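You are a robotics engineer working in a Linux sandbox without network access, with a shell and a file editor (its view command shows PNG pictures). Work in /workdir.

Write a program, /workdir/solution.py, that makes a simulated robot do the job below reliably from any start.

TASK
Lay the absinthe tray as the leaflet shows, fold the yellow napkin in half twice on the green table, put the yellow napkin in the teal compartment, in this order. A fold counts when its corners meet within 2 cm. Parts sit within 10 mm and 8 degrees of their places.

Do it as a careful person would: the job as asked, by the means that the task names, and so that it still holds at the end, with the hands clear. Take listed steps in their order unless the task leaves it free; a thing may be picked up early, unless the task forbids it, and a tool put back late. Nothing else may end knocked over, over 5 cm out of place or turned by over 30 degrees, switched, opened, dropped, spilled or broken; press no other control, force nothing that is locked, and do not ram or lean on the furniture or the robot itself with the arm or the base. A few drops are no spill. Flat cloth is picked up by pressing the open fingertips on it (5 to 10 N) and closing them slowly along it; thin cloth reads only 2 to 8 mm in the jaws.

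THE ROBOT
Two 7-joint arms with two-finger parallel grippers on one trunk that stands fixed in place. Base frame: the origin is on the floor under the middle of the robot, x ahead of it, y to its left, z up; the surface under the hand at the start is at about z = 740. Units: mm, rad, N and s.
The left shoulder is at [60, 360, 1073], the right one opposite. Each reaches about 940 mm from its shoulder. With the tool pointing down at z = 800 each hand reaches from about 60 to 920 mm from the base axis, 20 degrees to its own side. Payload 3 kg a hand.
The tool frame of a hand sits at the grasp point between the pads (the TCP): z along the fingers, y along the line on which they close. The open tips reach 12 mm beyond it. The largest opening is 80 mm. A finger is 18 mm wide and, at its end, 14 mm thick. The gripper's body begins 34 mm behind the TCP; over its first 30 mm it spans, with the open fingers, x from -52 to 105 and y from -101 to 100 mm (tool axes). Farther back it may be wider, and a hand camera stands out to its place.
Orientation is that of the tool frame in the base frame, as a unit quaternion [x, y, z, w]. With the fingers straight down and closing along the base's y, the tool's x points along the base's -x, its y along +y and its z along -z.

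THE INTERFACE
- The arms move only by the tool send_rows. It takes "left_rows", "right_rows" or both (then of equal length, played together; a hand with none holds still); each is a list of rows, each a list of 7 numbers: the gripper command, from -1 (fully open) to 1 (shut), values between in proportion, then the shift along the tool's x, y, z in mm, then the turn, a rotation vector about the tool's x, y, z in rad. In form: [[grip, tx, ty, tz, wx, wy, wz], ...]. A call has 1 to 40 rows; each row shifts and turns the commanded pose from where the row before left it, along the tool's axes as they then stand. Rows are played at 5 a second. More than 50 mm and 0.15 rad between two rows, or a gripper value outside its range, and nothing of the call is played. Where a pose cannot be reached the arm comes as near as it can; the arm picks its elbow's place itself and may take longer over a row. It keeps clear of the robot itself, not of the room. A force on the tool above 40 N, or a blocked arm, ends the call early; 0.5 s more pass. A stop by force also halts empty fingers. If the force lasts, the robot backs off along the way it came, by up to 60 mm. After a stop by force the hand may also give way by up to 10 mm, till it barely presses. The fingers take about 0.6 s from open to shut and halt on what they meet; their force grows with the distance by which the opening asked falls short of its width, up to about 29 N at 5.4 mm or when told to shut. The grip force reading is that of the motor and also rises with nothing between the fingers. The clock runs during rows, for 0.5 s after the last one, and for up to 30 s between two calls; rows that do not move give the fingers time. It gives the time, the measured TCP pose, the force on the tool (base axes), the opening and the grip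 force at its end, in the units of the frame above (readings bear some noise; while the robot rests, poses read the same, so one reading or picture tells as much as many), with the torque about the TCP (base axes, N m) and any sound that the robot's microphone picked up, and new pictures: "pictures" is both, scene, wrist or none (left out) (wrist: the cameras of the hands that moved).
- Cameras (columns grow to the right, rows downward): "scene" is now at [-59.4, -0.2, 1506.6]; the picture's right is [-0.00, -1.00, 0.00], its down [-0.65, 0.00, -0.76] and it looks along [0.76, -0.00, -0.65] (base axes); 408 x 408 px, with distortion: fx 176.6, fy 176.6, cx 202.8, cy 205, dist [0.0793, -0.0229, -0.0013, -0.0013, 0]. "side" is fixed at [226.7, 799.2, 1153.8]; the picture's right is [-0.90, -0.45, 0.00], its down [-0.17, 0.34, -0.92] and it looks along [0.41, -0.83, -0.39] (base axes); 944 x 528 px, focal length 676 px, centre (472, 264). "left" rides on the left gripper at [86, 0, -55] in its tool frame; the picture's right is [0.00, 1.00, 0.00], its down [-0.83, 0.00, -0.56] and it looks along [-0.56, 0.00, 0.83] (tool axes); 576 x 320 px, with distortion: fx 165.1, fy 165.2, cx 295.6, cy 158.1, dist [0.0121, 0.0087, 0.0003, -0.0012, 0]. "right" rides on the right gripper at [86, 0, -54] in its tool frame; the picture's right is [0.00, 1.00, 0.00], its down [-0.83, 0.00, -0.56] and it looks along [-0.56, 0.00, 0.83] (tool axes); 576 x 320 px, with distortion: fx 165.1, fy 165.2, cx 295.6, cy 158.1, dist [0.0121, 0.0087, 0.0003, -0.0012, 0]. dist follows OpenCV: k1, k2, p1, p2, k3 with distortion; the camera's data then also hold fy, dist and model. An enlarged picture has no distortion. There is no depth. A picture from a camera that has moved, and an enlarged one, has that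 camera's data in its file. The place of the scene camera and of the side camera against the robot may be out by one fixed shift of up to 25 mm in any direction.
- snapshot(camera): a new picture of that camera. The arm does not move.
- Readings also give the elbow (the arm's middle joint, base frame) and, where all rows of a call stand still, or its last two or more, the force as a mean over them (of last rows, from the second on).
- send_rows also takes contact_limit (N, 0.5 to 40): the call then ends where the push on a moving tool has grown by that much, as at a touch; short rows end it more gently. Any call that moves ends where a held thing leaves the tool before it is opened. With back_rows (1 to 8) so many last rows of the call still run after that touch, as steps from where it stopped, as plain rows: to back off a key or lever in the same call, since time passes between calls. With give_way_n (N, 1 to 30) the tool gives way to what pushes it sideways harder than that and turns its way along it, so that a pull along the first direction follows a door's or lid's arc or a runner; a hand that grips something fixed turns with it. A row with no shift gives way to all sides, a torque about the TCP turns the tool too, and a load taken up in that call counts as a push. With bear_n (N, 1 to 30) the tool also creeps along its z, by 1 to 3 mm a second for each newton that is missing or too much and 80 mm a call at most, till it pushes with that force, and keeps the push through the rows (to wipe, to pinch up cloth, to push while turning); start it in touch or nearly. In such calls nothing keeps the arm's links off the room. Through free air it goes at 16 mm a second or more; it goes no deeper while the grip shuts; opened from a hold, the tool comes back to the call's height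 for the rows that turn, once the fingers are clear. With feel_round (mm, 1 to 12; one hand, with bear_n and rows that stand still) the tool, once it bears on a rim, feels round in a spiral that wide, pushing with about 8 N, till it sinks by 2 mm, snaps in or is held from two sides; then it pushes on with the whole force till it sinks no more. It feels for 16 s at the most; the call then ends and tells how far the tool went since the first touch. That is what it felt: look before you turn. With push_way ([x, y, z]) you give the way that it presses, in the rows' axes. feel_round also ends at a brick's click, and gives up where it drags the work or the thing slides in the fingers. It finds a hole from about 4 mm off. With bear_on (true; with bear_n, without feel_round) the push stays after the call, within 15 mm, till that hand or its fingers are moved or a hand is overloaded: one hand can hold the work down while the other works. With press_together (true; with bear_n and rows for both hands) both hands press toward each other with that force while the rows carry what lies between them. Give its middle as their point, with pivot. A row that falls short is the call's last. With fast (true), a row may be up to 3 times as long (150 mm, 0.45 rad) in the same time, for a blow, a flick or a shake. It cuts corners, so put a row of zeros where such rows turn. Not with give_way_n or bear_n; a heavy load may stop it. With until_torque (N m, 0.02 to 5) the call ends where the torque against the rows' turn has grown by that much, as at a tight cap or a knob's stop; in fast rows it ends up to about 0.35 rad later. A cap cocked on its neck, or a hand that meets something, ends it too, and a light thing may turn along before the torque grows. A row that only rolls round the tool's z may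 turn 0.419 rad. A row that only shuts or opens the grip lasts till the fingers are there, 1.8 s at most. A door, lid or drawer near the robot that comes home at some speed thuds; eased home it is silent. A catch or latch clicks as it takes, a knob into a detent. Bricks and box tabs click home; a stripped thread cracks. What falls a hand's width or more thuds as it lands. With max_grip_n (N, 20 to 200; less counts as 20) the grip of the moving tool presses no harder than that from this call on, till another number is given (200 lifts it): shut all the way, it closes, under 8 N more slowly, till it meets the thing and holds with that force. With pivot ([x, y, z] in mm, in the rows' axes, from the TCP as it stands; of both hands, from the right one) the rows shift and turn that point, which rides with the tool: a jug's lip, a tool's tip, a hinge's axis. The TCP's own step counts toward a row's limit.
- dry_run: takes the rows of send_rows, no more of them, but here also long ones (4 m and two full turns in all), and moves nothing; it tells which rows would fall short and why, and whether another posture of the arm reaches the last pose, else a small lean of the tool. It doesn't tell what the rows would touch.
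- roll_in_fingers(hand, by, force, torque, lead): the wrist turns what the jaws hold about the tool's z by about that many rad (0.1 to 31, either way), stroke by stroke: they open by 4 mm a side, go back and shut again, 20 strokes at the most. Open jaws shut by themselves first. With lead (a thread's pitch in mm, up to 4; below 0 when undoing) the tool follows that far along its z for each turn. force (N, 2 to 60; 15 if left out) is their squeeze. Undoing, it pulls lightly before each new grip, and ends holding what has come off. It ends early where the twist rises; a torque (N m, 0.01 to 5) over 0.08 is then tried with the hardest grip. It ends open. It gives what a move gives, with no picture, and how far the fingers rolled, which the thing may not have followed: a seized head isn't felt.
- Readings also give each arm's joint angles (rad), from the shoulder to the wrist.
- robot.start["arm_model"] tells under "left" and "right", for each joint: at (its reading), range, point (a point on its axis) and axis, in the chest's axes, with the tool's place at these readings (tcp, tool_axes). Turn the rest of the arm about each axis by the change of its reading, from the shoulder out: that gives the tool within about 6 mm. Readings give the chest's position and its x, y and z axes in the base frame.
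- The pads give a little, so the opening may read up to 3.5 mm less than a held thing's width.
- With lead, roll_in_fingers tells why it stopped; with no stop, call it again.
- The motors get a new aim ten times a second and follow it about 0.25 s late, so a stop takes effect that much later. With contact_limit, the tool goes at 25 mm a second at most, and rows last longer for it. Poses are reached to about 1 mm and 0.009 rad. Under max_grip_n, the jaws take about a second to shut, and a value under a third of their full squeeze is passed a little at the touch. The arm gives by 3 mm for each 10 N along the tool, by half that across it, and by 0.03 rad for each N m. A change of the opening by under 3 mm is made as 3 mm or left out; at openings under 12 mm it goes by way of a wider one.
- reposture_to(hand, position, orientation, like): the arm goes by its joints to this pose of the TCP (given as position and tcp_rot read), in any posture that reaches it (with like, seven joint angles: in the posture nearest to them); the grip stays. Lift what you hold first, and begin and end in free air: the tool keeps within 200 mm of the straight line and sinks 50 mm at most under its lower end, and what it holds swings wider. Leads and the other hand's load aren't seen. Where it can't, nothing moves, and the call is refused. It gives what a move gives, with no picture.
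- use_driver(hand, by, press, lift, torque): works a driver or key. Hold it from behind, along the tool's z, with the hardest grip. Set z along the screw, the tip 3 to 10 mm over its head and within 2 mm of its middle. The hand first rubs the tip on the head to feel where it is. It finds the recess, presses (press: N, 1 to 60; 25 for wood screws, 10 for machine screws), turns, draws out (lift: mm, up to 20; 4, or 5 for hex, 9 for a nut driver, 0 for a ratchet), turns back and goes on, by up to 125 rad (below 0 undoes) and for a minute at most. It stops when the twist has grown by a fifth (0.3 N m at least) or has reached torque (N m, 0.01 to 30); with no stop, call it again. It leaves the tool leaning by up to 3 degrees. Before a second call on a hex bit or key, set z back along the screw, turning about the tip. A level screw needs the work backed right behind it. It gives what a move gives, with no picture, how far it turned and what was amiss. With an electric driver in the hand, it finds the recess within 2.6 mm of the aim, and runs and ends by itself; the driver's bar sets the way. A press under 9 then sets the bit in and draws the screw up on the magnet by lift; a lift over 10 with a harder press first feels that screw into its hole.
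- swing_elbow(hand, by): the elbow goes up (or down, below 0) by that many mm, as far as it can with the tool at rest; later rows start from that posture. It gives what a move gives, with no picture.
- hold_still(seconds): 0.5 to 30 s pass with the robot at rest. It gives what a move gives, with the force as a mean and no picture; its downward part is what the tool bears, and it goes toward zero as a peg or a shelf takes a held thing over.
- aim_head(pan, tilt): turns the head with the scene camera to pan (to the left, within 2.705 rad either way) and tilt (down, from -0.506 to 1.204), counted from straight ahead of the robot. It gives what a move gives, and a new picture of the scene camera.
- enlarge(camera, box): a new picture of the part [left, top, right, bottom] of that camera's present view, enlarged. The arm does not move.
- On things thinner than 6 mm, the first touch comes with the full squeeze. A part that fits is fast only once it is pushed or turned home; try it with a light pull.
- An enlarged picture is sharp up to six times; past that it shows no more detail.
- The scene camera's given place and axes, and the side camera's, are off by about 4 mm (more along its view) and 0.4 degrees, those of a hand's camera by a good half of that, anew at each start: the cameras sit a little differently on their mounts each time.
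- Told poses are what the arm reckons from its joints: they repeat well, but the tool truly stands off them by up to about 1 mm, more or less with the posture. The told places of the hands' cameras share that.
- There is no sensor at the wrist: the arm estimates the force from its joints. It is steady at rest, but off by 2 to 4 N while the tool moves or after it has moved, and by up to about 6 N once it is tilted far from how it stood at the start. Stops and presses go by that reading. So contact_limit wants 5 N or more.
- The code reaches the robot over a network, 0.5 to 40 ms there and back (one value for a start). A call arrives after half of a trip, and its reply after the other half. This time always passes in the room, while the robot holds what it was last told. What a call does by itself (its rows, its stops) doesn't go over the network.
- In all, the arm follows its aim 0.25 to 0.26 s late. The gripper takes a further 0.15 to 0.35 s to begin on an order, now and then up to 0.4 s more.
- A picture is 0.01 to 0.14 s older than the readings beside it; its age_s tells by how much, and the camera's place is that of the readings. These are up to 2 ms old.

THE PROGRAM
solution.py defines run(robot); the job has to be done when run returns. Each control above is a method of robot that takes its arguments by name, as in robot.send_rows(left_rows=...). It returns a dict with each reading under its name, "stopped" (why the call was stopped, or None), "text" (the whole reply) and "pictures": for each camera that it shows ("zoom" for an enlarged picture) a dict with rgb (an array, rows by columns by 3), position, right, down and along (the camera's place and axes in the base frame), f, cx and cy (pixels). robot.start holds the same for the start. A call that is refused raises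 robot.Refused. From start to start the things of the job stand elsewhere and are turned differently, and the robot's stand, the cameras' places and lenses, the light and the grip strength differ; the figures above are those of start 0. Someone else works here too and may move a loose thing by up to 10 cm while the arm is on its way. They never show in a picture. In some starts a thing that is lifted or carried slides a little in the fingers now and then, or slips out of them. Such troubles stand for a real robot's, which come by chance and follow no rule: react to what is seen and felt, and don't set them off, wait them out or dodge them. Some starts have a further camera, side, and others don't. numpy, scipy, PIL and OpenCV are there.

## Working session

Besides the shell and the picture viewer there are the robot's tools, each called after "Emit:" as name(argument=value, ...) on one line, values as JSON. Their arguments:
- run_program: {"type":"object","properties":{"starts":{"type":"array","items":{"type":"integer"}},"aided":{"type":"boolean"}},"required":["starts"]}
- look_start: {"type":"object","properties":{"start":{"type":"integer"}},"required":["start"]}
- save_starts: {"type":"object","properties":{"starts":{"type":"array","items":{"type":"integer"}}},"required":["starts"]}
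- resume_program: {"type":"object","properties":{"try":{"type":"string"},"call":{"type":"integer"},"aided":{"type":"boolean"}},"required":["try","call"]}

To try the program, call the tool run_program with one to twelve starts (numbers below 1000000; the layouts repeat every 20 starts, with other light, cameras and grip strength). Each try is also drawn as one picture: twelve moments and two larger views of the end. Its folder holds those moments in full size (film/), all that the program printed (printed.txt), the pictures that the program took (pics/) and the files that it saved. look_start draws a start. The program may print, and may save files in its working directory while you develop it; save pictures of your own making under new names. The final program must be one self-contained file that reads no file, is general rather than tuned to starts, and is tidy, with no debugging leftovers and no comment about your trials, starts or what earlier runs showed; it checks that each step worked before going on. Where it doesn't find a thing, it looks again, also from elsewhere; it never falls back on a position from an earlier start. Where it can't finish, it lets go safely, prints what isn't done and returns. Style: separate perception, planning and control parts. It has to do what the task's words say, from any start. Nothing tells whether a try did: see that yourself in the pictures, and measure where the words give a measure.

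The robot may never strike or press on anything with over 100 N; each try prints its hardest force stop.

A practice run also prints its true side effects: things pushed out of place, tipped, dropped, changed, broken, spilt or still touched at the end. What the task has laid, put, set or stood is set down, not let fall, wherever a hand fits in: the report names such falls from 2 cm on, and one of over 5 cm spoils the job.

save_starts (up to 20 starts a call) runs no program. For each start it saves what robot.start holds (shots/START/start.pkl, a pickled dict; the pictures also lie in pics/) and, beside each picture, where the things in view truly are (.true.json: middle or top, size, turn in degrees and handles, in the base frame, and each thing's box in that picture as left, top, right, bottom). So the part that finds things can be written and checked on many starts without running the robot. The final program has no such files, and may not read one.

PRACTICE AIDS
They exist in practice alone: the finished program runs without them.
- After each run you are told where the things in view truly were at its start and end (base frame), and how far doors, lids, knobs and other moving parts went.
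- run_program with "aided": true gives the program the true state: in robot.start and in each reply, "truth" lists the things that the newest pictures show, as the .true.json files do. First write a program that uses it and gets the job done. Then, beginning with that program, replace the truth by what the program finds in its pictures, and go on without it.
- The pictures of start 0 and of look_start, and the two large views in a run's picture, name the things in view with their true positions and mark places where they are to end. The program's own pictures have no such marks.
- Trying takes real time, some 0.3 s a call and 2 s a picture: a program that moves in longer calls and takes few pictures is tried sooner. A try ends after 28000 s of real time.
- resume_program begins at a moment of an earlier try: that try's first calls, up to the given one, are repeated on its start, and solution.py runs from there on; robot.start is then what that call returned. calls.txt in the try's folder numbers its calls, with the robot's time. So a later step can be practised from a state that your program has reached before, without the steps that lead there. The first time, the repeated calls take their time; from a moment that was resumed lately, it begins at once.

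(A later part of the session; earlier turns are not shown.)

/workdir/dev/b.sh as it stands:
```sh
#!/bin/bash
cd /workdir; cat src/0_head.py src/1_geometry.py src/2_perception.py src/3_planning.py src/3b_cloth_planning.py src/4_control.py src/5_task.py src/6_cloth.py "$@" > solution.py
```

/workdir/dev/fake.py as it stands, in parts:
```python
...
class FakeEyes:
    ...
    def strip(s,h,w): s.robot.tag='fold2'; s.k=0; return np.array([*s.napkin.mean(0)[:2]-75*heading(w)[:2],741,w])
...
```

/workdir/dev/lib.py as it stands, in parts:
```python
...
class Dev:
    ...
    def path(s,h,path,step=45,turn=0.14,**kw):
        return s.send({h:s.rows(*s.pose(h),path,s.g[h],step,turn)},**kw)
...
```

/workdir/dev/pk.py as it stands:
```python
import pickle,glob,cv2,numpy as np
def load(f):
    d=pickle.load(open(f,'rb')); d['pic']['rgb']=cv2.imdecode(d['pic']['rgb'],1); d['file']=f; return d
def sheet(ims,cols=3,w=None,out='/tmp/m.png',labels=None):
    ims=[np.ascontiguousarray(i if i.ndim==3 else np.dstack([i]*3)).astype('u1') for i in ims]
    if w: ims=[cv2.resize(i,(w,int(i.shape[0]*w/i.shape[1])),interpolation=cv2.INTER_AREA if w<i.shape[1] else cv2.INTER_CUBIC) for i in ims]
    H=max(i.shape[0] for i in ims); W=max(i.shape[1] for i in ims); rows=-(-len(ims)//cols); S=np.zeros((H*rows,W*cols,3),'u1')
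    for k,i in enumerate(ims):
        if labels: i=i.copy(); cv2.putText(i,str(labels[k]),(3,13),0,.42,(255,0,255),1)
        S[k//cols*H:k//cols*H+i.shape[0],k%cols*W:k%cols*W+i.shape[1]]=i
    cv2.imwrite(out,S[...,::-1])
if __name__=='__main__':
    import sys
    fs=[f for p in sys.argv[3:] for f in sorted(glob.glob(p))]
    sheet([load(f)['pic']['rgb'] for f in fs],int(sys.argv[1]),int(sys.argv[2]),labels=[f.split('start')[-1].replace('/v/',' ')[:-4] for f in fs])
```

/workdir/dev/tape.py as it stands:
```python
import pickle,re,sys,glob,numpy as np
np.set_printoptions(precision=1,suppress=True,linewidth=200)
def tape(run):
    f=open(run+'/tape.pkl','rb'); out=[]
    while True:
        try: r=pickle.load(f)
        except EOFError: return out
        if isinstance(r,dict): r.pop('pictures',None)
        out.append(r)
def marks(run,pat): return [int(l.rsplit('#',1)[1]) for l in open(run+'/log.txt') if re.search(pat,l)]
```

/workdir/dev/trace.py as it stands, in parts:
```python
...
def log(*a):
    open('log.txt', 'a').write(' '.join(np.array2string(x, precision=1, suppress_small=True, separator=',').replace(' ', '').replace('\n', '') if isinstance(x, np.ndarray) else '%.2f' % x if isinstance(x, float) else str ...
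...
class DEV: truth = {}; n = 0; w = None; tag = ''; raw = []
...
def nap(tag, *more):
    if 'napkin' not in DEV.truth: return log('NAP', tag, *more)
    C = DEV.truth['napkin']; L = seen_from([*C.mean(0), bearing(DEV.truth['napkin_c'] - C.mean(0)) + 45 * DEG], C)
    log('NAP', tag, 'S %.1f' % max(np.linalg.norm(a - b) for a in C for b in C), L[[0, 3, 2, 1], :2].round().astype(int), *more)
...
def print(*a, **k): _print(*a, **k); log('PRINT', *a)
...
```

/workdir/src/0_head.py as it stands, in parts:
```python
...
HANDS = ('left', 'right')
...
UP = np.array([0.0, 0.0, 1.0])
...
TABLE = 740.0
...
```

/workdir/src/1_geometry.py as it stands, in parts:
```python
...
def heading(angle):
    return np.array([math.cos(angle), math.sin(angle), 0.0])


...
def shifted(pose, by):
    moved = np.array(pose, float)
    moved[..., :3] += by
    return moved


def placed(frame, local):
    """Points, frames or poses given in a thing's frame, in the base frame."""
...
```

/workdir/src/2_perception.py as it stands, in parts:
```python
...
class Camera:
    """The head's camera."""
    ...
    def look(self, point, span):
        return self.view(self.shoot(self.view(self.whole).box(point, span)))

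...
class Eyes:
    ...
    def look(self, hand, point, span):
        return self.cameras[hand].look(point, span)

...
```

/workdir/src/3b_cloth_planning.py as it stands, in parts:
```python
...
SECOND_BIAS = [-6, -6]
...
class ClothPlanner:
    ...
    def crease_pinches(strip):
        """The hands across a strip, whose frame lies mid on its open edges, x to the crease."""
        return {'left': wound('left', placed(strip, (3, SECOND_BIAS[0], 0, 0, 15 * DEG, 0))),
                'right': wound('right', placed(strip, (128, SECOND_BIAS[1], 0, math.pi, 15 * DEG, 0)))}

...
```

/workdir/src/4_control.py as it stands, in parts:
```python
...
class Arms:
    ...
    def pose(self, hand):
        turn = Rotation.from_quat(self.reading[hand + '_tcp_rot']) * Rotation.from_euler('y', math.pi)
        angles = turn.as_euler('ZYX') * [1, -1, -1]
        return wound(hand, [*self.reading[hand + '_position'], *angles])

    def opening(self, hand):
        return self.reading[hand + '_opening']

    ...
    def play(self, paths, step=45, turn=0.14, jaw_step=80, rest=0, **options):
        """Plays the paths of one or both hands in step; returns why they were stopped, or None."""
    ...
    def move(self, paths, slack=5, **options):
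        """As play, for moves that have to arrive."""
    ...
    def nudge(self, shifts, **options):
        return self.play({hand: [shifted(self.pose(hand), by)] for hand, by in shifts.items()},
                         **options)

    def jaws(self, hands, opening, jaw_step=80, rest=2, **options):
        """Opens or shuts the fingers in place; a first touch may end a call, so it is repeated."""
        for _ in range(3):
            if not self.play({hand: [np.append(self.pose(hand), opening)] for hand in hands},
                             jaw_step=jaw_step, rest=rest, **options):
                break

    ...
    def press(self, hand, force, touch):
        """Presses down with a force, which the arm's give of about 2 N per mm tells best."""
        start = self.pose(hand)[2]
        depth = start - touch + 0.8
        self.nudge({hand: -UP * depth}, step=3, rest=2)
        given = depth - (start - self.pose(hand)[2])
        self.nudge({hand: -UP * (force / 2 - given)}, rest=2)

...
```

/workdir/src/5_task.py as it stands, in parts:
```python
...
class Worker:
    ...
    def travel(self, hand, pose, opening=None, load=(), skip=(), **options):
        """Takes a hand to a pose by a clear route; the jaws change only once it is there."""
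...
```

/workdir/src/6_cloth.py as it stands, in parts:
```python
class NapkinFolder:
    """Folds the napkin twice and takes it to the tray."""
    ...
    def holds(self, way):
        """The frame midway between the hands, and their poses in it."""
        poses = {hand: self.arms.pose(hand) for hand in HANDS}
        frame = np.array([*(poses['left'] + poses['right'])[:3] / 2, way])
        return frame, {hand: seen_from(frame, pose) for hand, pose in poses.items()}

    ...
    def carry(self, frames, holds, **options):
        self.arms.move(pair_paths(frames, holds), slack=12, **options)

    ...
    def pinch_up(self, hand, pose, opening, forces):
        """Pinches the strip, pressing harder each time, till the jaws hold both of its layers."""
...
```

```bash
cd /workdir; cat > /tmp/a.py <<'E'
import sys; sys.path.insert(0,'dev')
from tape import *
for s in (431,433,436,432,434):
    r='runs/066_start%d'%s; T=tape(r); a=marks(r,'NAP strip')[0]; b=marks(r,'NAP pinch')[1]
    print('==',s,a,b)
    for i in range(a+3,b+3):
        t=T[i]
        if isinstance(t,str) or 'left_position' not in t: continue
        print(i, 'L',np.array(t['left_position']),t['left_opening'],t['left_finger_force'],np.array(t['left_contact_force']),'R',np.array(t['right_position']),t['right_opening'],t['right_finger_force'],np.array(t['right_contact_force']))
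E
python3 /tmp/a.py
```

```text
== 431 233 248
236 L [579.6  63.3 801.1] 60.2 0.1 [-2.3  0.9 -0.5] R [670.  -21.4 823.7] 46.1 0.0 [-0.2 -0.2 -0.3]
237 L [578.7  64.8 765. ] 60.2 0.1 [-0.7  1.2 -0.4] R [670.7 -21.1 781.9] 46.1 0.0 [ 1.6 -0.9  0.4]
238 L [579.   63.5 760. ] 60.2 0.1 [-1.   1.2  0.5] R [670.6 -21.2 781.9] 46.1 0.1 [ 1.4 -0.9 -0.1]
239 L [579.   64.4 755.2] 60.2 0.0 [-0.5  0.4  2.6] R [670.5 -21.3 781.8] 46.1 0.0 [ 1.4 -1.  -0.1]
240 L [579.3  64.1 755.1] 60.2 0.0 [-2.1  1.5  9. ] R [670.4 -21.3 781.9] 46.1 0.0 [ 1.4 -0.9 -0.1]
241 L [579.9  63.9 755.3] 2.9 29.8 [-0.9  0.6  7.8] R [670.4 -21.3 781.9] 46.1 0.1 [ 1.2 -1.1 -0.1]
242 L [579.   64.  779.7] 2.9 30.5 [-1.3  0.   0.2] R [670.5 -21.2 781.8] 46.1 0.1 [ 1.2 -1.2 -0.1]
243 L [579.2  63.9 779.7] 2.9 30.6 [-1.2 -0.3  0.4] R [670.9 -22.  759.5] 46.1 0.2 [1.9 0.1 0. ]
244 L [579.2  63.9 779.7] 2.9 30.7 [-1.1 -0.2  0.2] R [671.  -21.6 754.7] 46.1 0.1 [2.1 0.1 0.7]
245 L [579.1  63.9 779.7] 2.9 29.8 [-1.1 -0.3  0.2] R [671.1 -21.9 753.9] 46.1 0.0 [1.9 0.4 1.6]
246 L [579.1  63.9 779.8] 2.9 30.2 [-1.1 -0.2  0.3] R [670.8 -22.2 753.9] 3.2 18.5 [2.2 0.1 1. ]
247 L [579.1  63.9 779.8] 2.9 30.3 [-1.1 -0.2  0.3] R [670.7 -22.1 755. ] 3.2 19.1 [ 2.1 -0.2  0.3]
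248 L [579.   64.9 780.6] 2.9 29.7 [-0.9  0.5 -0.5] R [670.5 -20.9 779.7] 3.2 18.4 [2.3 0.4 0.2]
249 L [565.6  49.4 931.2] 2.9 29.6 [-2.4  1.2 -0.8] R [657.9 -36.6 930.3] 3.2 18.5 [ 0.8 -0.5 -0.4]
250 L [562.2  52.8 931.2] 2.9 30.4 [0.3 1.5 0.3] R [660.8 -38.5 929.8] 3.2 18.9 [-0.7  1.4 -0.5]
== 433 251 274
254 L [477.2  61.7 801.1] 59.6 0.1 [-0.8  0.3 -0.1] R [570.4 -20.6 822.9] 46.2 0.1 [-1.5 -1.9  0.8]
255 L [477.9  62.1 765. ] 59.6 0.1 [-0.1  0.  -0.4] R [570.8 -21.5 782.3] 46.2 0.1 [-0.4 -1.  -0.9]
256 L [477.9  61.7 759.8] 59.6 0.1 [ 0.4  1.6 -0.2] R [571.  -21.4 782.2] 46.2 0.0 [-0.8 -1.8 -0.9]
257 L [478.   62.6 755.6] 59.5 0.1 [0.6 0.6 3.2] R [571.  -21.3 782.2] 46.2 0.1 [-0.8 -1.8 -0.9]
258 L [478.1  62.6 755.5] 59.5 0.0 [0.7 0.7 7.3] R [570.9 -21.3 782.3] 46.2 0.0 [-0.7 -1.8 -1. ]
259 L [478.2  62.2 755.5] 3.6 20.0 [1.  0.1 7.6] R [570.9 -21.3 782.3] 46.2 0.1 [ 0.3 -2.1 -1.1]
260 L [477.5  62.5 780.8] 3.5 19.8 [0.8 0.2 0.1] R [571.  -21.2 782.2] 46.2 0.1 [ 0.2 -2.1 -1.3]
261 L [477.5  62.6 780.8] 3.5 20.2 [0.9 0.1 0.7] R [571.5 -20.3 760. ] 46.2 0.1 [ 0.1 -0.9  0.3]
262 L [477.5  62.5 780.8] 3.5 20.1 [ 1.  -0.1  0.6] R [572.1 -20.5 756.5] 46.2 0.0 [-1.2  0.5  3.3]
263 L [477.5  62.5 780.8] 3.5 19.7 [ 1.  -0.1  0.7] R [572.1 -20.5 756.5] 46.2 0.1 [-1.3  0.5  3.3]
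264 L [477.5  62.5 780.8] 3.5 20.2 [ 1.1 -0.1  0.7] R [572.1 -20.4 756.5] 1.9 10.3 [ 0.2 -1.9  4.8]
265 L [477.5  62.3 780.8] 3.5 20.2 [ 1.5 -0.6  0. ] R [570.4 -21.4 757.8] 45.5 0.1 [ 1.1 -3.   0. ]
266 L [477.4  62.4 780.8] 3.5 20.4 [ 1.5 -0.6  0. ] R [570.8 -21.1 756.5] 45.5 0.0 [ 0.4 -2.3  2.8]
267 L [477.4  62.4 780.8] 3.5 20.3 [ 1.5 -0.6  0. ] R [571.1 -20.9 756.4] 45.4 0.0 [-0.6 -2.7  4.6]
268 L [477.4  62.4 780.8] 3.5 20.0 [ 1.6 -0.6 -0.1] R [571.1 -21.  756.4] 2.1 20.1 [-0.3 -1.8  4. ]
269 L [477.5  62.4 780.8] 3.5 19.7 [ 1.5 -0.6  0. ] R [571.1 -21.2 757.7] 45.6 0.1 [-0.5 -0.8 -0.1]
270 L [477.4  62.4 780.8] 3.5 19.7 [ 1.5 -0.6 -0.1] R [571.3 -20.9 756.4] 45.5 0.2 [-1.2 -1.1  2.3]
271 L [477.4  62.4 780.9] 3.5 20.6 [ 1.6 -0.6  0. ] R [571.6 -20.7 756.2] 45.4 0.1 [-1.6 -1.9  6.7]
272 L [477.4  62.4 780.9] 3.5 19.9 [ 1.6 -0.6  0. ] R [572.2 -20.3 756.1] 2.0 5.1 [ 0.4 -0.4  6.8]
273 L [477.5  62.4 780.8] 3.5 20.1 [ 1.7 -0.6  0.1] R [571.3 -20.8 756.2] 1.9 5.3 [ 0.9 -0.5  1.7]
274 L [477.5  62.2 780.8] 3.5 20.5 [0.9 0.  0. ] R [571.  -21.1 779.4] 1.9 5.3 [-2.4  0.2 -1.5]
275 L [464.7  48.6 931.3] 3.5 19.9 [-0.2 -0.5 -1.8] R [556.9 -34.4 930.2] 1.9 5.4 [-0.2  0.  -1.7]
276 L [456.6  55.7 930.8] 3.5 20.1 [ 2.8 -1.5 -1.2] R [565.2 -41.5 929.5] 1.9 5.1 [-3.4  1.  -1. ]
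== 436 151 174
154 L [460.3  65.  801.1] 60.1 0.1 [-1.2  2.2  1.3] R [551.4 -22.  822.8] 45.8 0.1 [ 1.2 -0.7 -0.5]
155 L [460.7  63.4 764.7] 60.1 0.1 [-2.   1.9  1.2] R [551.4 -20.9 782.5] 45.8 0.0 [ 0.8 -0.3  1.4]
156 L [460.9  64.9 760.4] 60.1 0.0 [-1.   1.2  0.8] R [551.3 -21.2 782.4] 45.8 0.1 [ 1.4 -0.2  0.8]
157 L [461.1  64.7 755.2] 60.1 0.1 [-0.2  0.8  2.7] R [551.2 -21.2 782.4] 45.8 0.1 [ 1.4 -0.2  0.8]
158 L [461.4  64.6 755. ] 59.8 0.2 [-1.9  0.8  9.6] R [551.1 -21.2 782.5] 45.8 0.0 [ 1.4 -0.2  0.9]
159 L [461.4  64.4 755.1] 3.2 29.0 [-0.5 -0.3  5.5] R [551.2 -21.2 782.5] 45.8 0.0 [ 1.8 -0.9  0.8]
160 L [460.7  65.  779.3] 3.1 29.1 [-1.3  0.9  0.5] R [551.2 -21.2 782.4] 45.8 0.1 [ 1.4 -1.   0.5]
161 L [460.8  65.1 779.2] 3.1 28.7 [-1.2  0.9  0.4] R [551.8 -22.2 760. ] 45.8 0.0 [ 0.7 -0.1  0.7]
162 L [460.8  65.  779.2] 3.1 29.3 [-1.1  0.8  0.2] R [551.8 -22.2 756. ] 45.8 0.1 [-0.1 -0.2  3.6]
163 L [460.8  65.  779.2] 3.1 28.8 [-1.1  0.7  0.3] R [551.8 -22.2 756. ] 45.8 0.1 [-0.1  0.   3.8]
164 L [460.8  64.9 779.1] 3.1 29.5 [-0.8  0.3  0. ] R [551.2 -21.5 755.6] 2.0 28.9 [0.4 0.3 4. ]
165 L [460.8  65.  779.2] 3.1 29.2 [-1.2  1.   0.4] R [551.9 -21.9 759. ] 46.0 0.0 [ 2.2 -0.6 -0.6]
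166 L [460.7  65.  779.2] 3.1 28.9 [-1.3  1.   0.3] R [552.4 -21.6 755.6] 46.1 0.2 [0.  0.  3.5]
167 L [460.7  65.  779.3] 3.1 28.8 [-1.3  0.9  0.6] R [552.7 -21.4 755.5] 46.1 0.6 [-0.6 -1.   4.7]
168 L [461.   64.9 780.1] 3.1 28.8 [-0.7 -0.4 -0.2] R [552.2 -21.2 755.7] 2.0 28.8 [-0.8 -0.8  6.3]
169 L [461.1  64.9 779.9] 3.1 28.7 [-1.6  1.3  0.3] R [551.1 -22.6 757.3] 45.9 0.0 [ 1.5 -2.  -0.5]
170 L [461.1  64.9 779.9] 3.1 28.6 [-1.4  1.2  0.3] R [551.1 -22.3 755.5] 45.9 0.5 [ 1.  -0.4  2.1]
171 L [461.   64.9 780. ] 3.1 29.0 [-1.5  1.4  0.1] R [551.4 -22.1 755.3] 46.0 0.1 [-0.2 -1.   6.5]
172 L [461.2  64.8 779.8] 3.1 29.1 [-0.7  1.   0.1] R [552.3 -21.7 755.7] 2.0 10.9 [1.2 1.4 5.3]
173 L [461.2  64.8 779.8] 3.1 28.8 [-0.8  0.9  0.2] R [551.9 -22.  755.7] 2.0 10.8 [1.  0.8 3.1]
174 L [460.5  65.3 780.6] 3.1 28.9 [0.2 1.3 0.1] R [550.8 -21.9 778.8] 2.0 10.3 [ 1.4 -1.  -1.3]
175 L [446.6  51.  931. ] 3.1 28.6 [-2.1  1.2  0.3] R [536.7 -36.5 929.3] 2.0 10.5 [ 0.9  0.8 -0.7]
176 L [443.8  53.2 931.1] 3.1 28.7 [-0.3 -1.   0.5] R [539.3 -38.6 929.4] 2.0 10.6 [-1.5  1.2  0. ]
== 432 163 178
166 L [377.   -0.2 801. ] 59.8 0.1 [-0.5  1.5 -0.6] R [468.8 -85.4 822.9] 46.4 0.0 [ 0.9  0.9 -0.6]
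167 L [377.4   0.4 764.9] 59.8 0.1 [1.2 0.9 0.3] R [468.3 -85.1 781.8] 46.4 0.0 [ 1.1  0.4 -0.9]
168 L [377.4  -0.1 759.8] 59.8 0.0 [0.8 0.3 0. ] R [468.4 -84.9 781.9] 46.4 0.1 [ 1.   0.7 -0.9]
169 L [377.3   0.  755.6] 59.8 0.0 [0.7 1.7 1.4] R [468.4 -85.  781.9] 46.4 0.1 [ 1.1  0.6 -0.9]
170 L [377.6  -0.3 755.4] 59.8 0.0 [-1.   2.2  9.3] R [468.3 -85.  782. ] 46.4 0.1 [ 1.   0.7 -0.9]
171 L [377.6  -0.7 755.3] 13.6 12.4 [-0.6  1.2  9.2] R [468.3 -85.  782. ] 46.4 0.0 [ 1.5  0.6 -2.2]
172 L [377.1   0.4 781.3] 2.9 14.4 [ 0.5  0.  -1.6] R [468.3 -85.  781.9] 46.4 0.1 [ 1.4  0.7 -2.2]
173 L [377.1   0.4 781.3] 2.9 14.4 [ 1.1  0.3 -1.8] R [469.4 -84.4 760.2] 46.4 0.1 [ 1.2 -0.9 -0.1]
174 L [377.1   0.4 781.3] 2.9 13.8 [ 1.3  0.3 -1.8] R [469.7 -84.2 755.6] 45.5 0.1 [1.2 0.9 3.2]
175 L [377.1   0.4 781.3] 2.9 14.1 [ 1.2  0.1 -1.8] R [469.7 -84.2 755.6] 45.5 0.0 [1.1 0.9 3.1]
176 L [377.4   0.  781.1] 2.9 13.8 [ 2.4 -1.  -2.3] R [469.3 -84.  755.5] 7.5 9.0 [0.2 1.1 3.2]
177 L [377.5   0.  781.1] 2.9 13.8 [ 2.5 -0.9 -2.1] R [469.3 -84.7 756.6] 2.0 19.7 [-0.2  1.4  0.5]
178 L [377.3   0.1 781.3] 2.9 14.1 [ 2.  -0.1 -1.9] R [468.7 -85.2 780.5] 2.0 20.2 [-0.3  1.1 -1.8]
179 L [362.9 -14.3 931. ] 2.9 13.9 [ 2.   0.2 -2.3] R [ 455.  -100.1  929.6] 2.0 20.1 [-0.8  1.4 -2.3]
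180 L [362.1 -12.7 931.1] 2.9 13.4 [ 2.7 -1.5 -0.4] R [ 457.  -101.1  929.7] 2.0 20.7 [ 0.   0.5 -1.9]
== 434 159 175
162 L [524.6  21.6 800.4] 60.0 0.1 [2.2 0.9 0.2] R [617.  -63.2 823.4] 46.2 0.0 [-1.1  0.6  0.6]
163 L [525.6  22.3 765.8] 60.0 0.0 [ 1.  -0.2  0.7] R [616.4 -63.9 782. ] 46.2 0.1 [-1.3  0.8  0.9]
164 L [524.8  21.5 759.7] 60.0 0.0 [1.4 0.5 1.4] R [616.4 -64.2 781.7] 46.2 0.0 [-1.   0.8  0.3]
165 L [524.8  21.4 755.6] 60.0 0.1 [1.4 0.4 4.3] R [616.3 -64.1 781.7] 46.2 0.0 [-1.   0.9  0.3]
166 L [525.1  21.3 755.5] 60.0 0.0 [0.5 1.  7.5] R [616.3 -64.1 781.8] 46.2 0.0 [-1.1  0.9  0.3]
167 L [525.9  21.6 756.1] 7.8 0.7 [ 1.6 -0.9  0.3] R [616.3 -64.1 781.7] 46.2 0.0 [-0.9  1.   0.1]
168 L [525.9  21.6 756.2] 2.9 25.9 [ 1.5 -1.4 -0.1] R [616.4 -64.1 781.7] 46.2 0.1 [-0.9  1.   0.1]
169 L [525.9  21.8 784. ] 2.9 25.9 [ 3.  -1.5  0.1] R [616.3 -64.1 781.7] 46.2 0.2 [-1.   1.   0.1]
170 L [526.   21.8 783.9] 2.9 26.6 [ 2.8 -1.3  0.2] R [616.4 -64.  760.3] 46.2 0.1 [-0.5  0.6  1.6]
171 L [526.   21.8 783.9] 2.9 25.7 [ 2.9 -1.5  0.1] R [616.7 -63.5 754.8] 46.2 0.1 [0.4 1.6 2.1]
172 L [525.9  21.8 784. ] 2.9 26.2 [ 2.9 -1.4  0.3] R [616.8 -63.3 754.7] 46.2 0.1 [-0.5  1.4  5.2]
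173 L [525.9  21.8 784. ] 2.9 26.4 [ 3.  -1.3  0.2] R [616.9 -63.5 755.2] 3.0 24.1 [0.1 0.7 4.7]
174 L [525.9  21.8 784. ] 2.9 26.1 [ 2.9 -1.3  0.4] R [616.4 -63.4 755.3] 3.0 24.0 [0.3 1.  2.2]
175 L [525.1  21.5 781.2] 2.9 25.9 [ 3.6 -1.1  1. ] R [616.1 -63.9 779.2] 3.0 24.1 [-1.   1.2 -2.1]
176 L [512.7   6.8 930.9] 2.9 26.0 [2.4 0.4 1.9] R [602.8 -78.4 929.9] 3.0 23.9 [-0.9  1.2 -0.1]
177 L [509.1   9.4 931.1] 2.9 25.5 [ 4.6 -2.5  0.3] R [606.4 -80.7 929.9] 3.0 24.0 [-3.2  2.3 -0.1]
```

```bash
cd /workdir; python3 - <<'E'
import pickle
for s in range(426,438):
    r=pickle.load(open('runs/066_start%d/tape.pkl'%s,'rb')); print(s, {k:(p['rgb'].shape, [round(x) for x in p['position']]) for k,p in r['pictures'].items() if k in('side',)})
E
sed -n 148,178p runs/066_start436/calls.txt | cut -c1-150; cat dev/pv.py
```

```text
426 {'side': ((787979,), [216, 991, 1093])}
427 {'side': ((812117,), [294, 952, 1276])}
428 {'side': ((740553,), [85, 769, 1175])}
429 {'side': ((701930,), [130, 712, 1092])}
430 {'side': ((670376,), [200, 816, 1095])}
431 {'side': ((662681,), [-44, 758, 1305])}
432 {'side': ((711662,), [-93, -1358, 1262])}
433 {'side': ((585528,), [4, 833, 1120])}
434 {'side': ((736075,), [11, 853, 1244])}
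435 {'side': ((694057,), [259, -1039, 1248])}
436 {'side': ((665856,), [138, 840, 1122])}
437 {'side': ((730129,), [272, 994, 1161])}
148 277.4 s reposture_to
149 281.7 s send_rows
150 286.5 s send_rows
151 286.5 s enlarge
152 290.2 s send_rows
153 296.0 s send_rows
154 297.3 s send_rows
155 298.2 s send_rows
156 299.3 s send_rows
157 300.6 s send_rows
158 301.8 s send_rows
159 309.6 s send_rows
160 311.1 s send_rows
161 312.6 s send_rows
162 314.0 s send_rows
163 315.1 s send_rows
164 321.3 s send_rows
165 322.9 s send_rows
166 324.2 s send_rows
167 325.4 s send_rows
168 330.9 s send_rows
169 332.5 s send_rows
170 333.6 s send_rows
171 334.8 s send_rows
172 344.5 s send_rows
173 345.2 s send_rows
174 346.4 s send_rows
175 349.5 s send_rows
176 351.5 s send_rows
177 354.3 s send_rows
178 359.6 s send_rows
import sys, glob, pickle, numpy as np, cv2
sys.path.insert(0,'/workdir/dev')
from pk import load, sheet
exec(''.join(open(f).read() for f in sorted(glob.glob('/workdir/src/[0-3]*.py'))))
np.set_printoptions(precision=2,suppress=True,linewidth=180)
class FArms:
    def __init__(s,d): s.d=d
    def pose(s,h): return s.d['pose']
    def opening(s,h): return s.d['opening']
class FRobot:
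    def __init__(s,d): s.start={'pictures':{d['hand']:d['pic']}}
_cams={}
def cams(run):
    if run not in _cams:
        ds=[load(f) for f in sorted(glob.glob(run+'/v/*survey*'))[:8]]; out={}
        for h in HANDS:
            mine=[d for d in ds if d['hand']==h]
            c=HandCamera(FRobot(mine[0]),FArms(mine[0]),h); c.calibrate([d['pic'] for d in mine[1:]]); out[h]=c
        _cams[run]=out
    return _cams[run]
def getview(f):
    d=load(f); run=f.split('/v/')[0]
    if d['hand']=='scene':
        c=Camera(FRobot(d),'scene'); f0=load(sorted(glob.glob(run+'/v/*tips*'))[0]); c.balance([c.view(f0['pic'])]); return d,c.view(d['pic'])
    return d,cams(run)[d['hand']].view(d['pic'],(d['pose'],d['opening']))
def draw(d,v,name,frame,col=(255,0,0),im=None):
    im=d['pic']['rgb'].copy() if im is None else im
    for L in MODELS[name]:
        for line in L.lines: cv2.polylines(im,[np.clip(v.pixels(placed(frame,[(x,y,L.z) for x,y in line]))*8,-1e5,1e5).astype('i4')],False,col,1,cv2.LINE_AA,3)
    return im
```

```bash
cd /workdir; cat > dev/snap.py <<'E'

def snap(tag, point, span, cams=('side', 'scene')):
    w = DEV.w; DEV.tag = tag; point = np.array(point[:3], float)
    for c in cams:
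        if c in HANDS: w.eyes.look(c, point, span)
        elif c in w.arms.robot.start['pictures']: Camera(w.arms.robot, c).look(point, span)
E
cat > dev/x1.py <<'E'
REPLAY = ('/workdir/runs/066_start436', 151)
SECOND_BIAS[:] = -6, -6
def pinch_crease(self, strip):
    arms, pinches = self.arms, self.planner.crease_pinches(strip)
    across = heading(strip[3]); mid = placed(strip, (75, 0, 10)); P = placed(strip, (128, 0, 5))
    snap('a', mid, 220)
    self.worker.travel('left', shifted(pinches['left'], UP * 150 - 60 * across), 60)
    self.worker.travel('right', shifted(pinches['right'], UP * 150 + 40 * across), 46)
    for heights in ((60, 82), (24, 41)):
        arms.move({hand: [shifted(pinches[hand], UP * z)] for hand, z in zip(HANDS, heights)}, step=30)
    self.pinch_up('left', pinches['left'], 60, (7,))
    arms.nudge({'left': UP * 28.5}, step=10, rest=2)
    snap('b', mid, 200); snap('b', P, 110, ('right',))
    arms.play({'right': [np.append(shifted(pinches['right'], UP * 19), 46)]}, step=11, rest=2)
    arms.press('right', 3, TABLE + 15.4); log('z', arms.pose('right')[2]); snap('c', P, 110, ('right', 'side'))
    arms.jaws(['right'], 0, jaw_step=4, rest=3); log('open', arms.opening('right')); snap('d', P, 110, ('right', 'side'))
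    arms.nudge({'right': UP * 1.5})
    height = arms.pose('right')[2] + 25 - strip[2]
    arms.play({hand: [shifted(pose, UP * height)] for hand, pose in pinches.items()}, step=10)
    snap('e', P + UP * 20, 130, ('right', 'side'))
    way = strip[3] + math.pi / 2; frame, holds = self.holds(way)
    self.carry([placed(frame, (-20, 0, TABLE + 190.5 - frame[2], 0))], holds, step=15, rest=2)
    arms.nudge({'left': -12 * across, 'right': 12 * across}, step=1, contact_limit=5)
    snap('f', mid + UP * 100, 260); snap('f', arms.pose('right')[:3] - UP * 40, 200, ('right',)); snap('f', arms.pose('left')[:3] - UP * 40, 200, ('left',)); nap('hang')
    raise SystemExit
NapkinFolder.pinch_crease = pinch_crease
_run2 = run
def run(robot):
    try: _run2(robot)
    except SystemExit: pass
E
bash dev/b.sh dev/trace.py dev/snap.py dev/x1.py
```

```text
(no output)
```

Emit:
resume_program(try="066_start436", call=151, aided=true)

```text
start 436: the program ran to its end; ended at 346 s after 32 calls; force stops 0; side effects: wj linen is still touched; picture: runs/067_start436/film.png
truly, at the start (base frame, mm): walnut serving tray middle [512.0, -321.0, 751.0], turned -108.0 degrees; corked water carafe middle [667.0, 34.0, 794.0], turned -122.0 degrees; green-rimmed saucer middle [380.0, 251.0, 749.0], turned -102.0 degrees; absinthe glass middle [553.0, 250.0, 803.0], turned -118.0 degrees; slotted spoon middle [449.0, 366.0, 760.0], turned 177.0 degrees; sugar cube middle [411.0, 94.0, 749.0], turned 61.0 degrees; yellow napkin middle [466.0, 4.0, 740.0], its own corners [[303.0, 154.0, 741.0], [316.0, -148.0, 741.0], [620.0, -141.0, 741.0], [606.0, 162.0, 741.0]], 100% lying open; green table top [620.0, 0.0, 740.0], turned -90.0 degrees; teal compartment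 top [449.0, -300.0, 746.0], turned -108.0 degrees; spoon rest middle [468.0, 365.0, 749.0], turned -93.0 degrees; leaflet middle [853.0, 12.0, 873.0], turned -89.0 degrees
truly, at the end (base frame, mm): walnut serving tray middle [512.0, -321.0, 751.0], turned -108.0 degrees; corked water carafe middle [592.0, -410.0, 800.0], turned -154.0 degrees; green-rimmed saucer middle [623.0, -316.0, 755.0], turned 167.0 degrees; absinthe glass middle [622.0, -314.0, 814.0], turned -165.0 degrees; slotted spoon middle [629.0, -292.0, 880.0], turned 73.0 degrees; sugar cube middle [622.0, -315.0, 888.0], turned 73.0 degrees; yellow napkin middle [495.0, 5.0, 859.0], its own corners [[444.0, 60.0, 784.0], [439.0, 44.0, 790.0], [450.0, 39.0, 783.0], [445.0, 54.0, 784.0]], 7% lying open; green table top [620.0, 0.0, 740.0], turned -90.0 degrees; teal compartment top [449.0, -300.0, 746.0], turned -108.0 degrees; leaflet middle [853.0, 12.0, 873.0], turned -89.0 degrees; spoon rest middle [468.0, 365.0, 749.0], turned -93.0 degrees
Looking again: stopped in row 4 (right hand): the held thing left the tool; the commanded pose is now the measured one
```

```bash
cd /workdir; tail -8 runs/067_start436/log.txt; python3 dev/pk.py 4 480 'runs/067_start436/v/*_[a-f].pkl'
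```

```text
NAP press left 7 #158
NAP took left 3.00 #161
NAP press right 3 #166
z 755.60 #168
open 2.90 #171
  STOP left stopped in row 9 (right hand): the force on the tool changed by as muc [5.3,-5.,0.2] [444.3,52.8,929.7,-0.8,0.3,0.] [1.,-0.,-0.3,2.6,0.1,0.3,-0.1] [] #179
  STOP right stopped in row 9 (right hand): the force on the tool changed by as muc [-5.4,5.3,-0.6] [541.1,-38.9,929.5,2.4,0.3,0.] [0.3,0.3,0.2,2.,0.3,0.9,-2.] [] #179
NAP hang S 21.9 [[0,11],[1,5],[5,-11],[-6,-5]] #183
```

View /tmp/m.png

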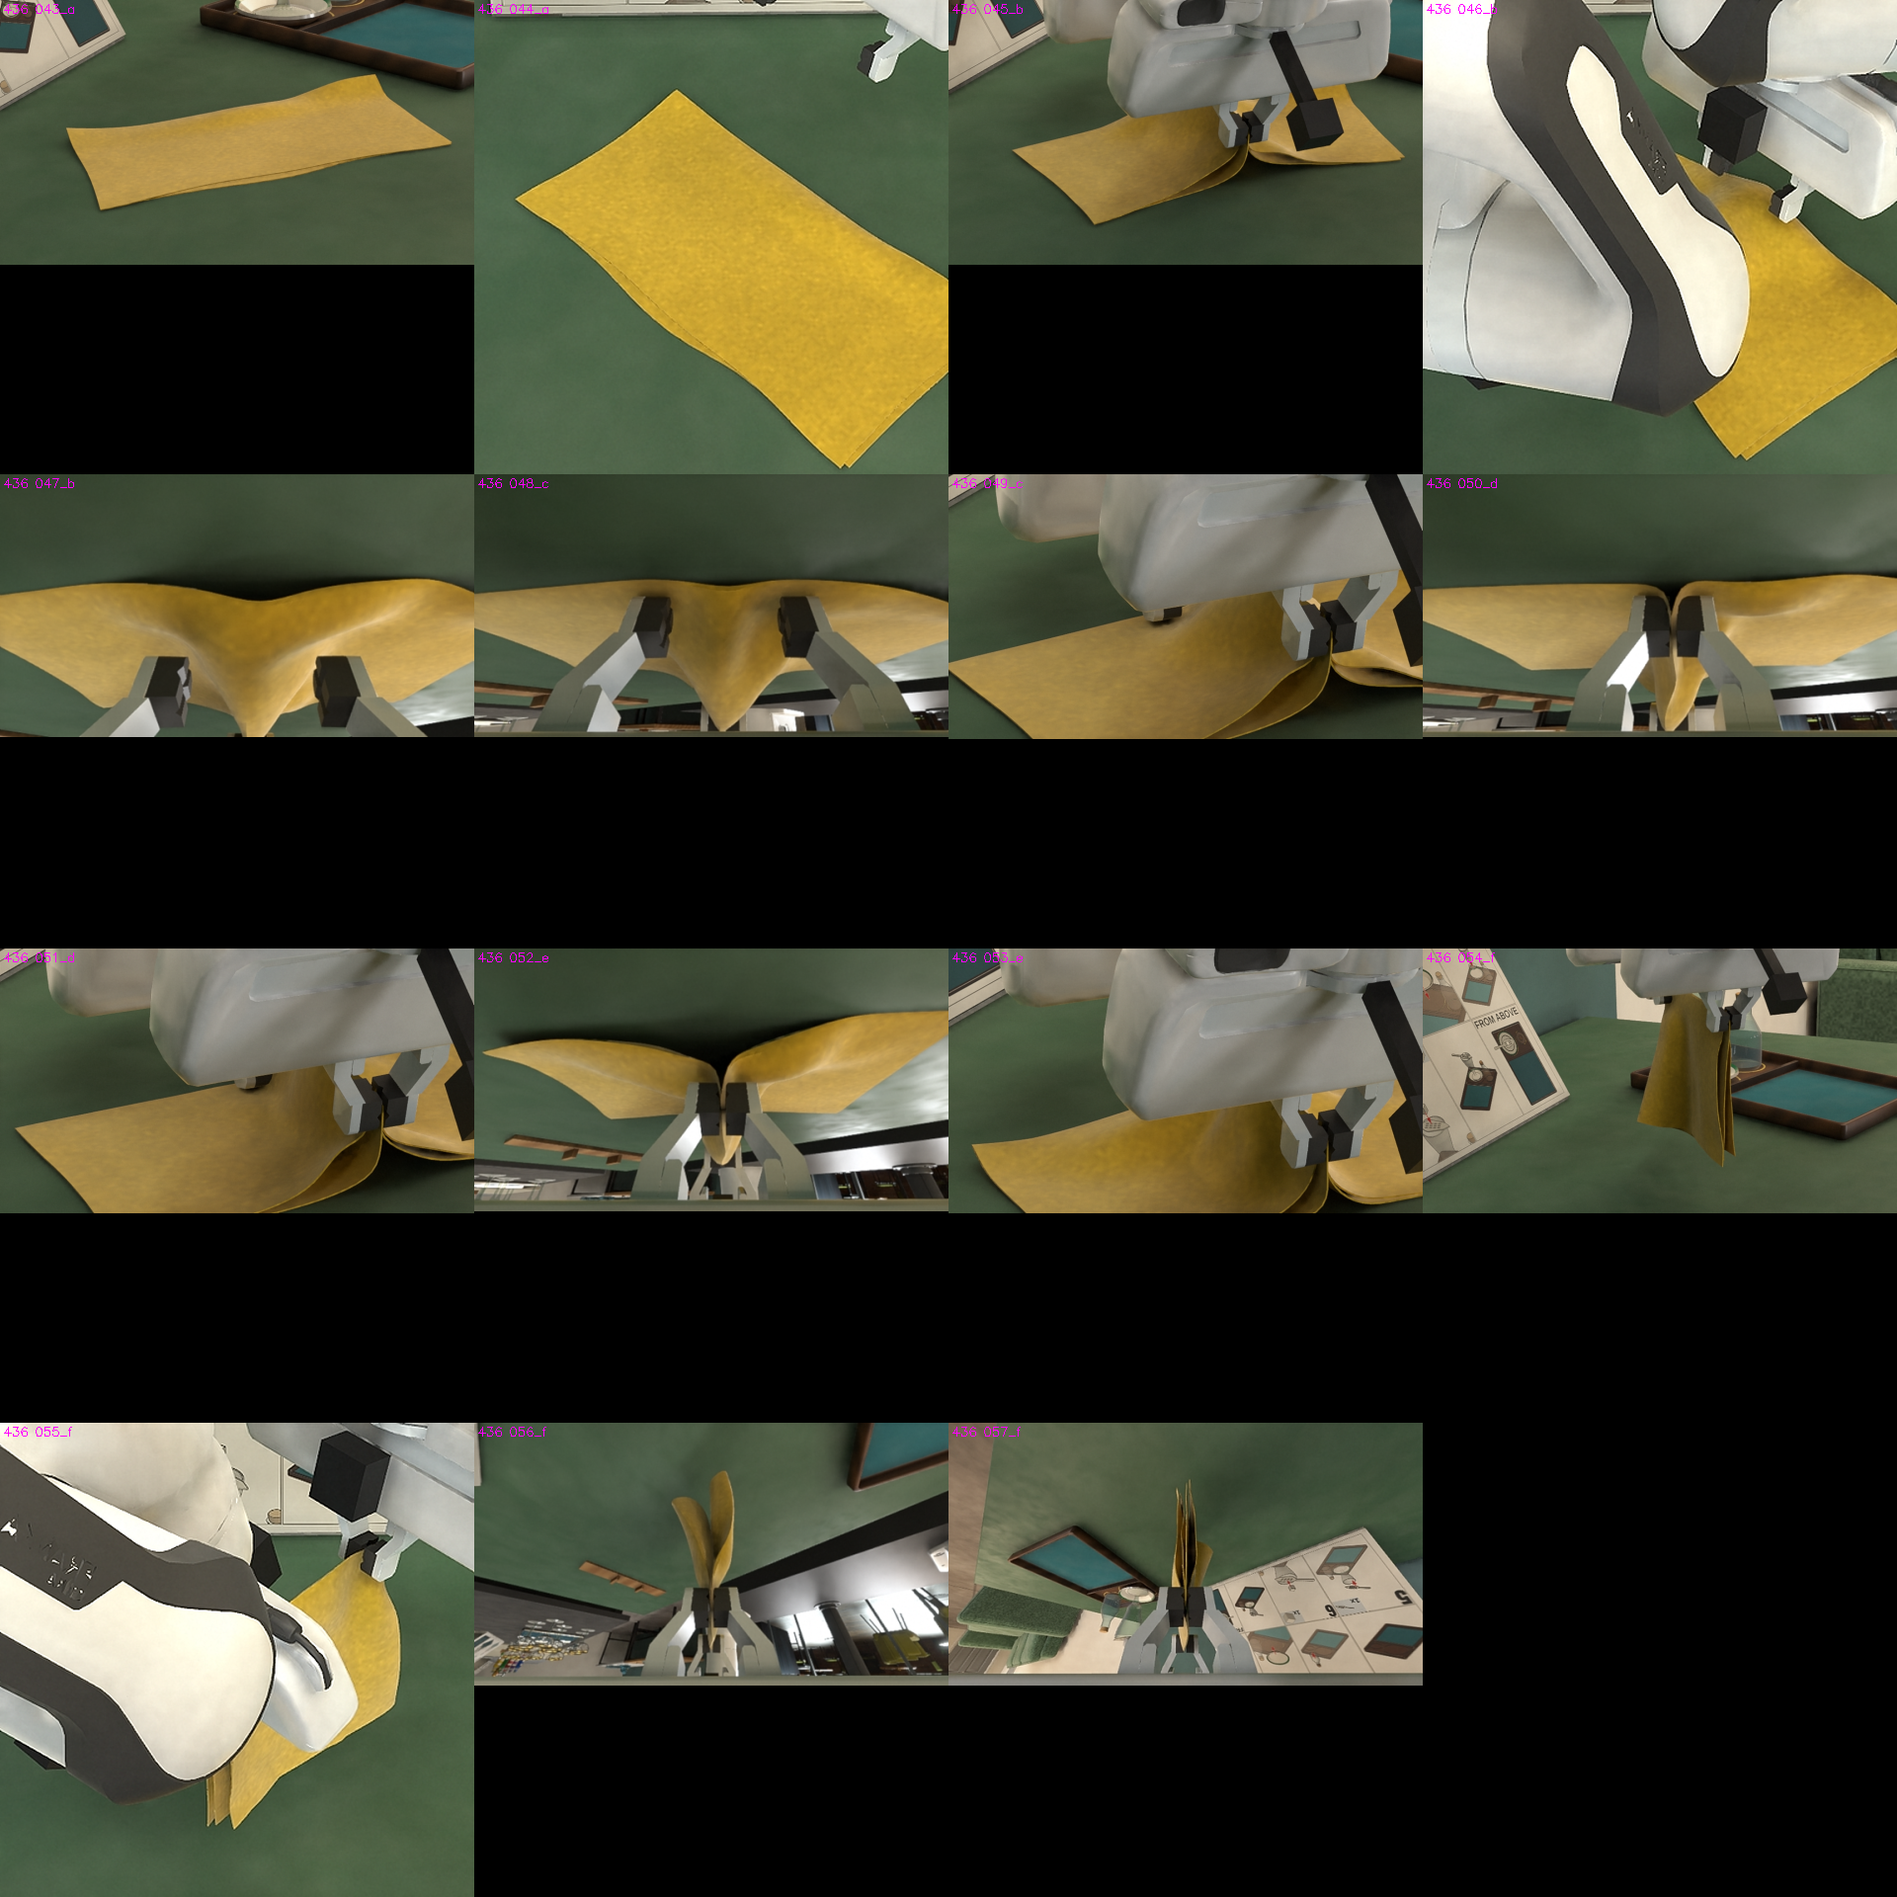

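```bash
cd /workdir; python3 dev/pk.py 2 944 'runs/067_start436/v/04[3578]*.pkl'
```

```text
(no output)
```

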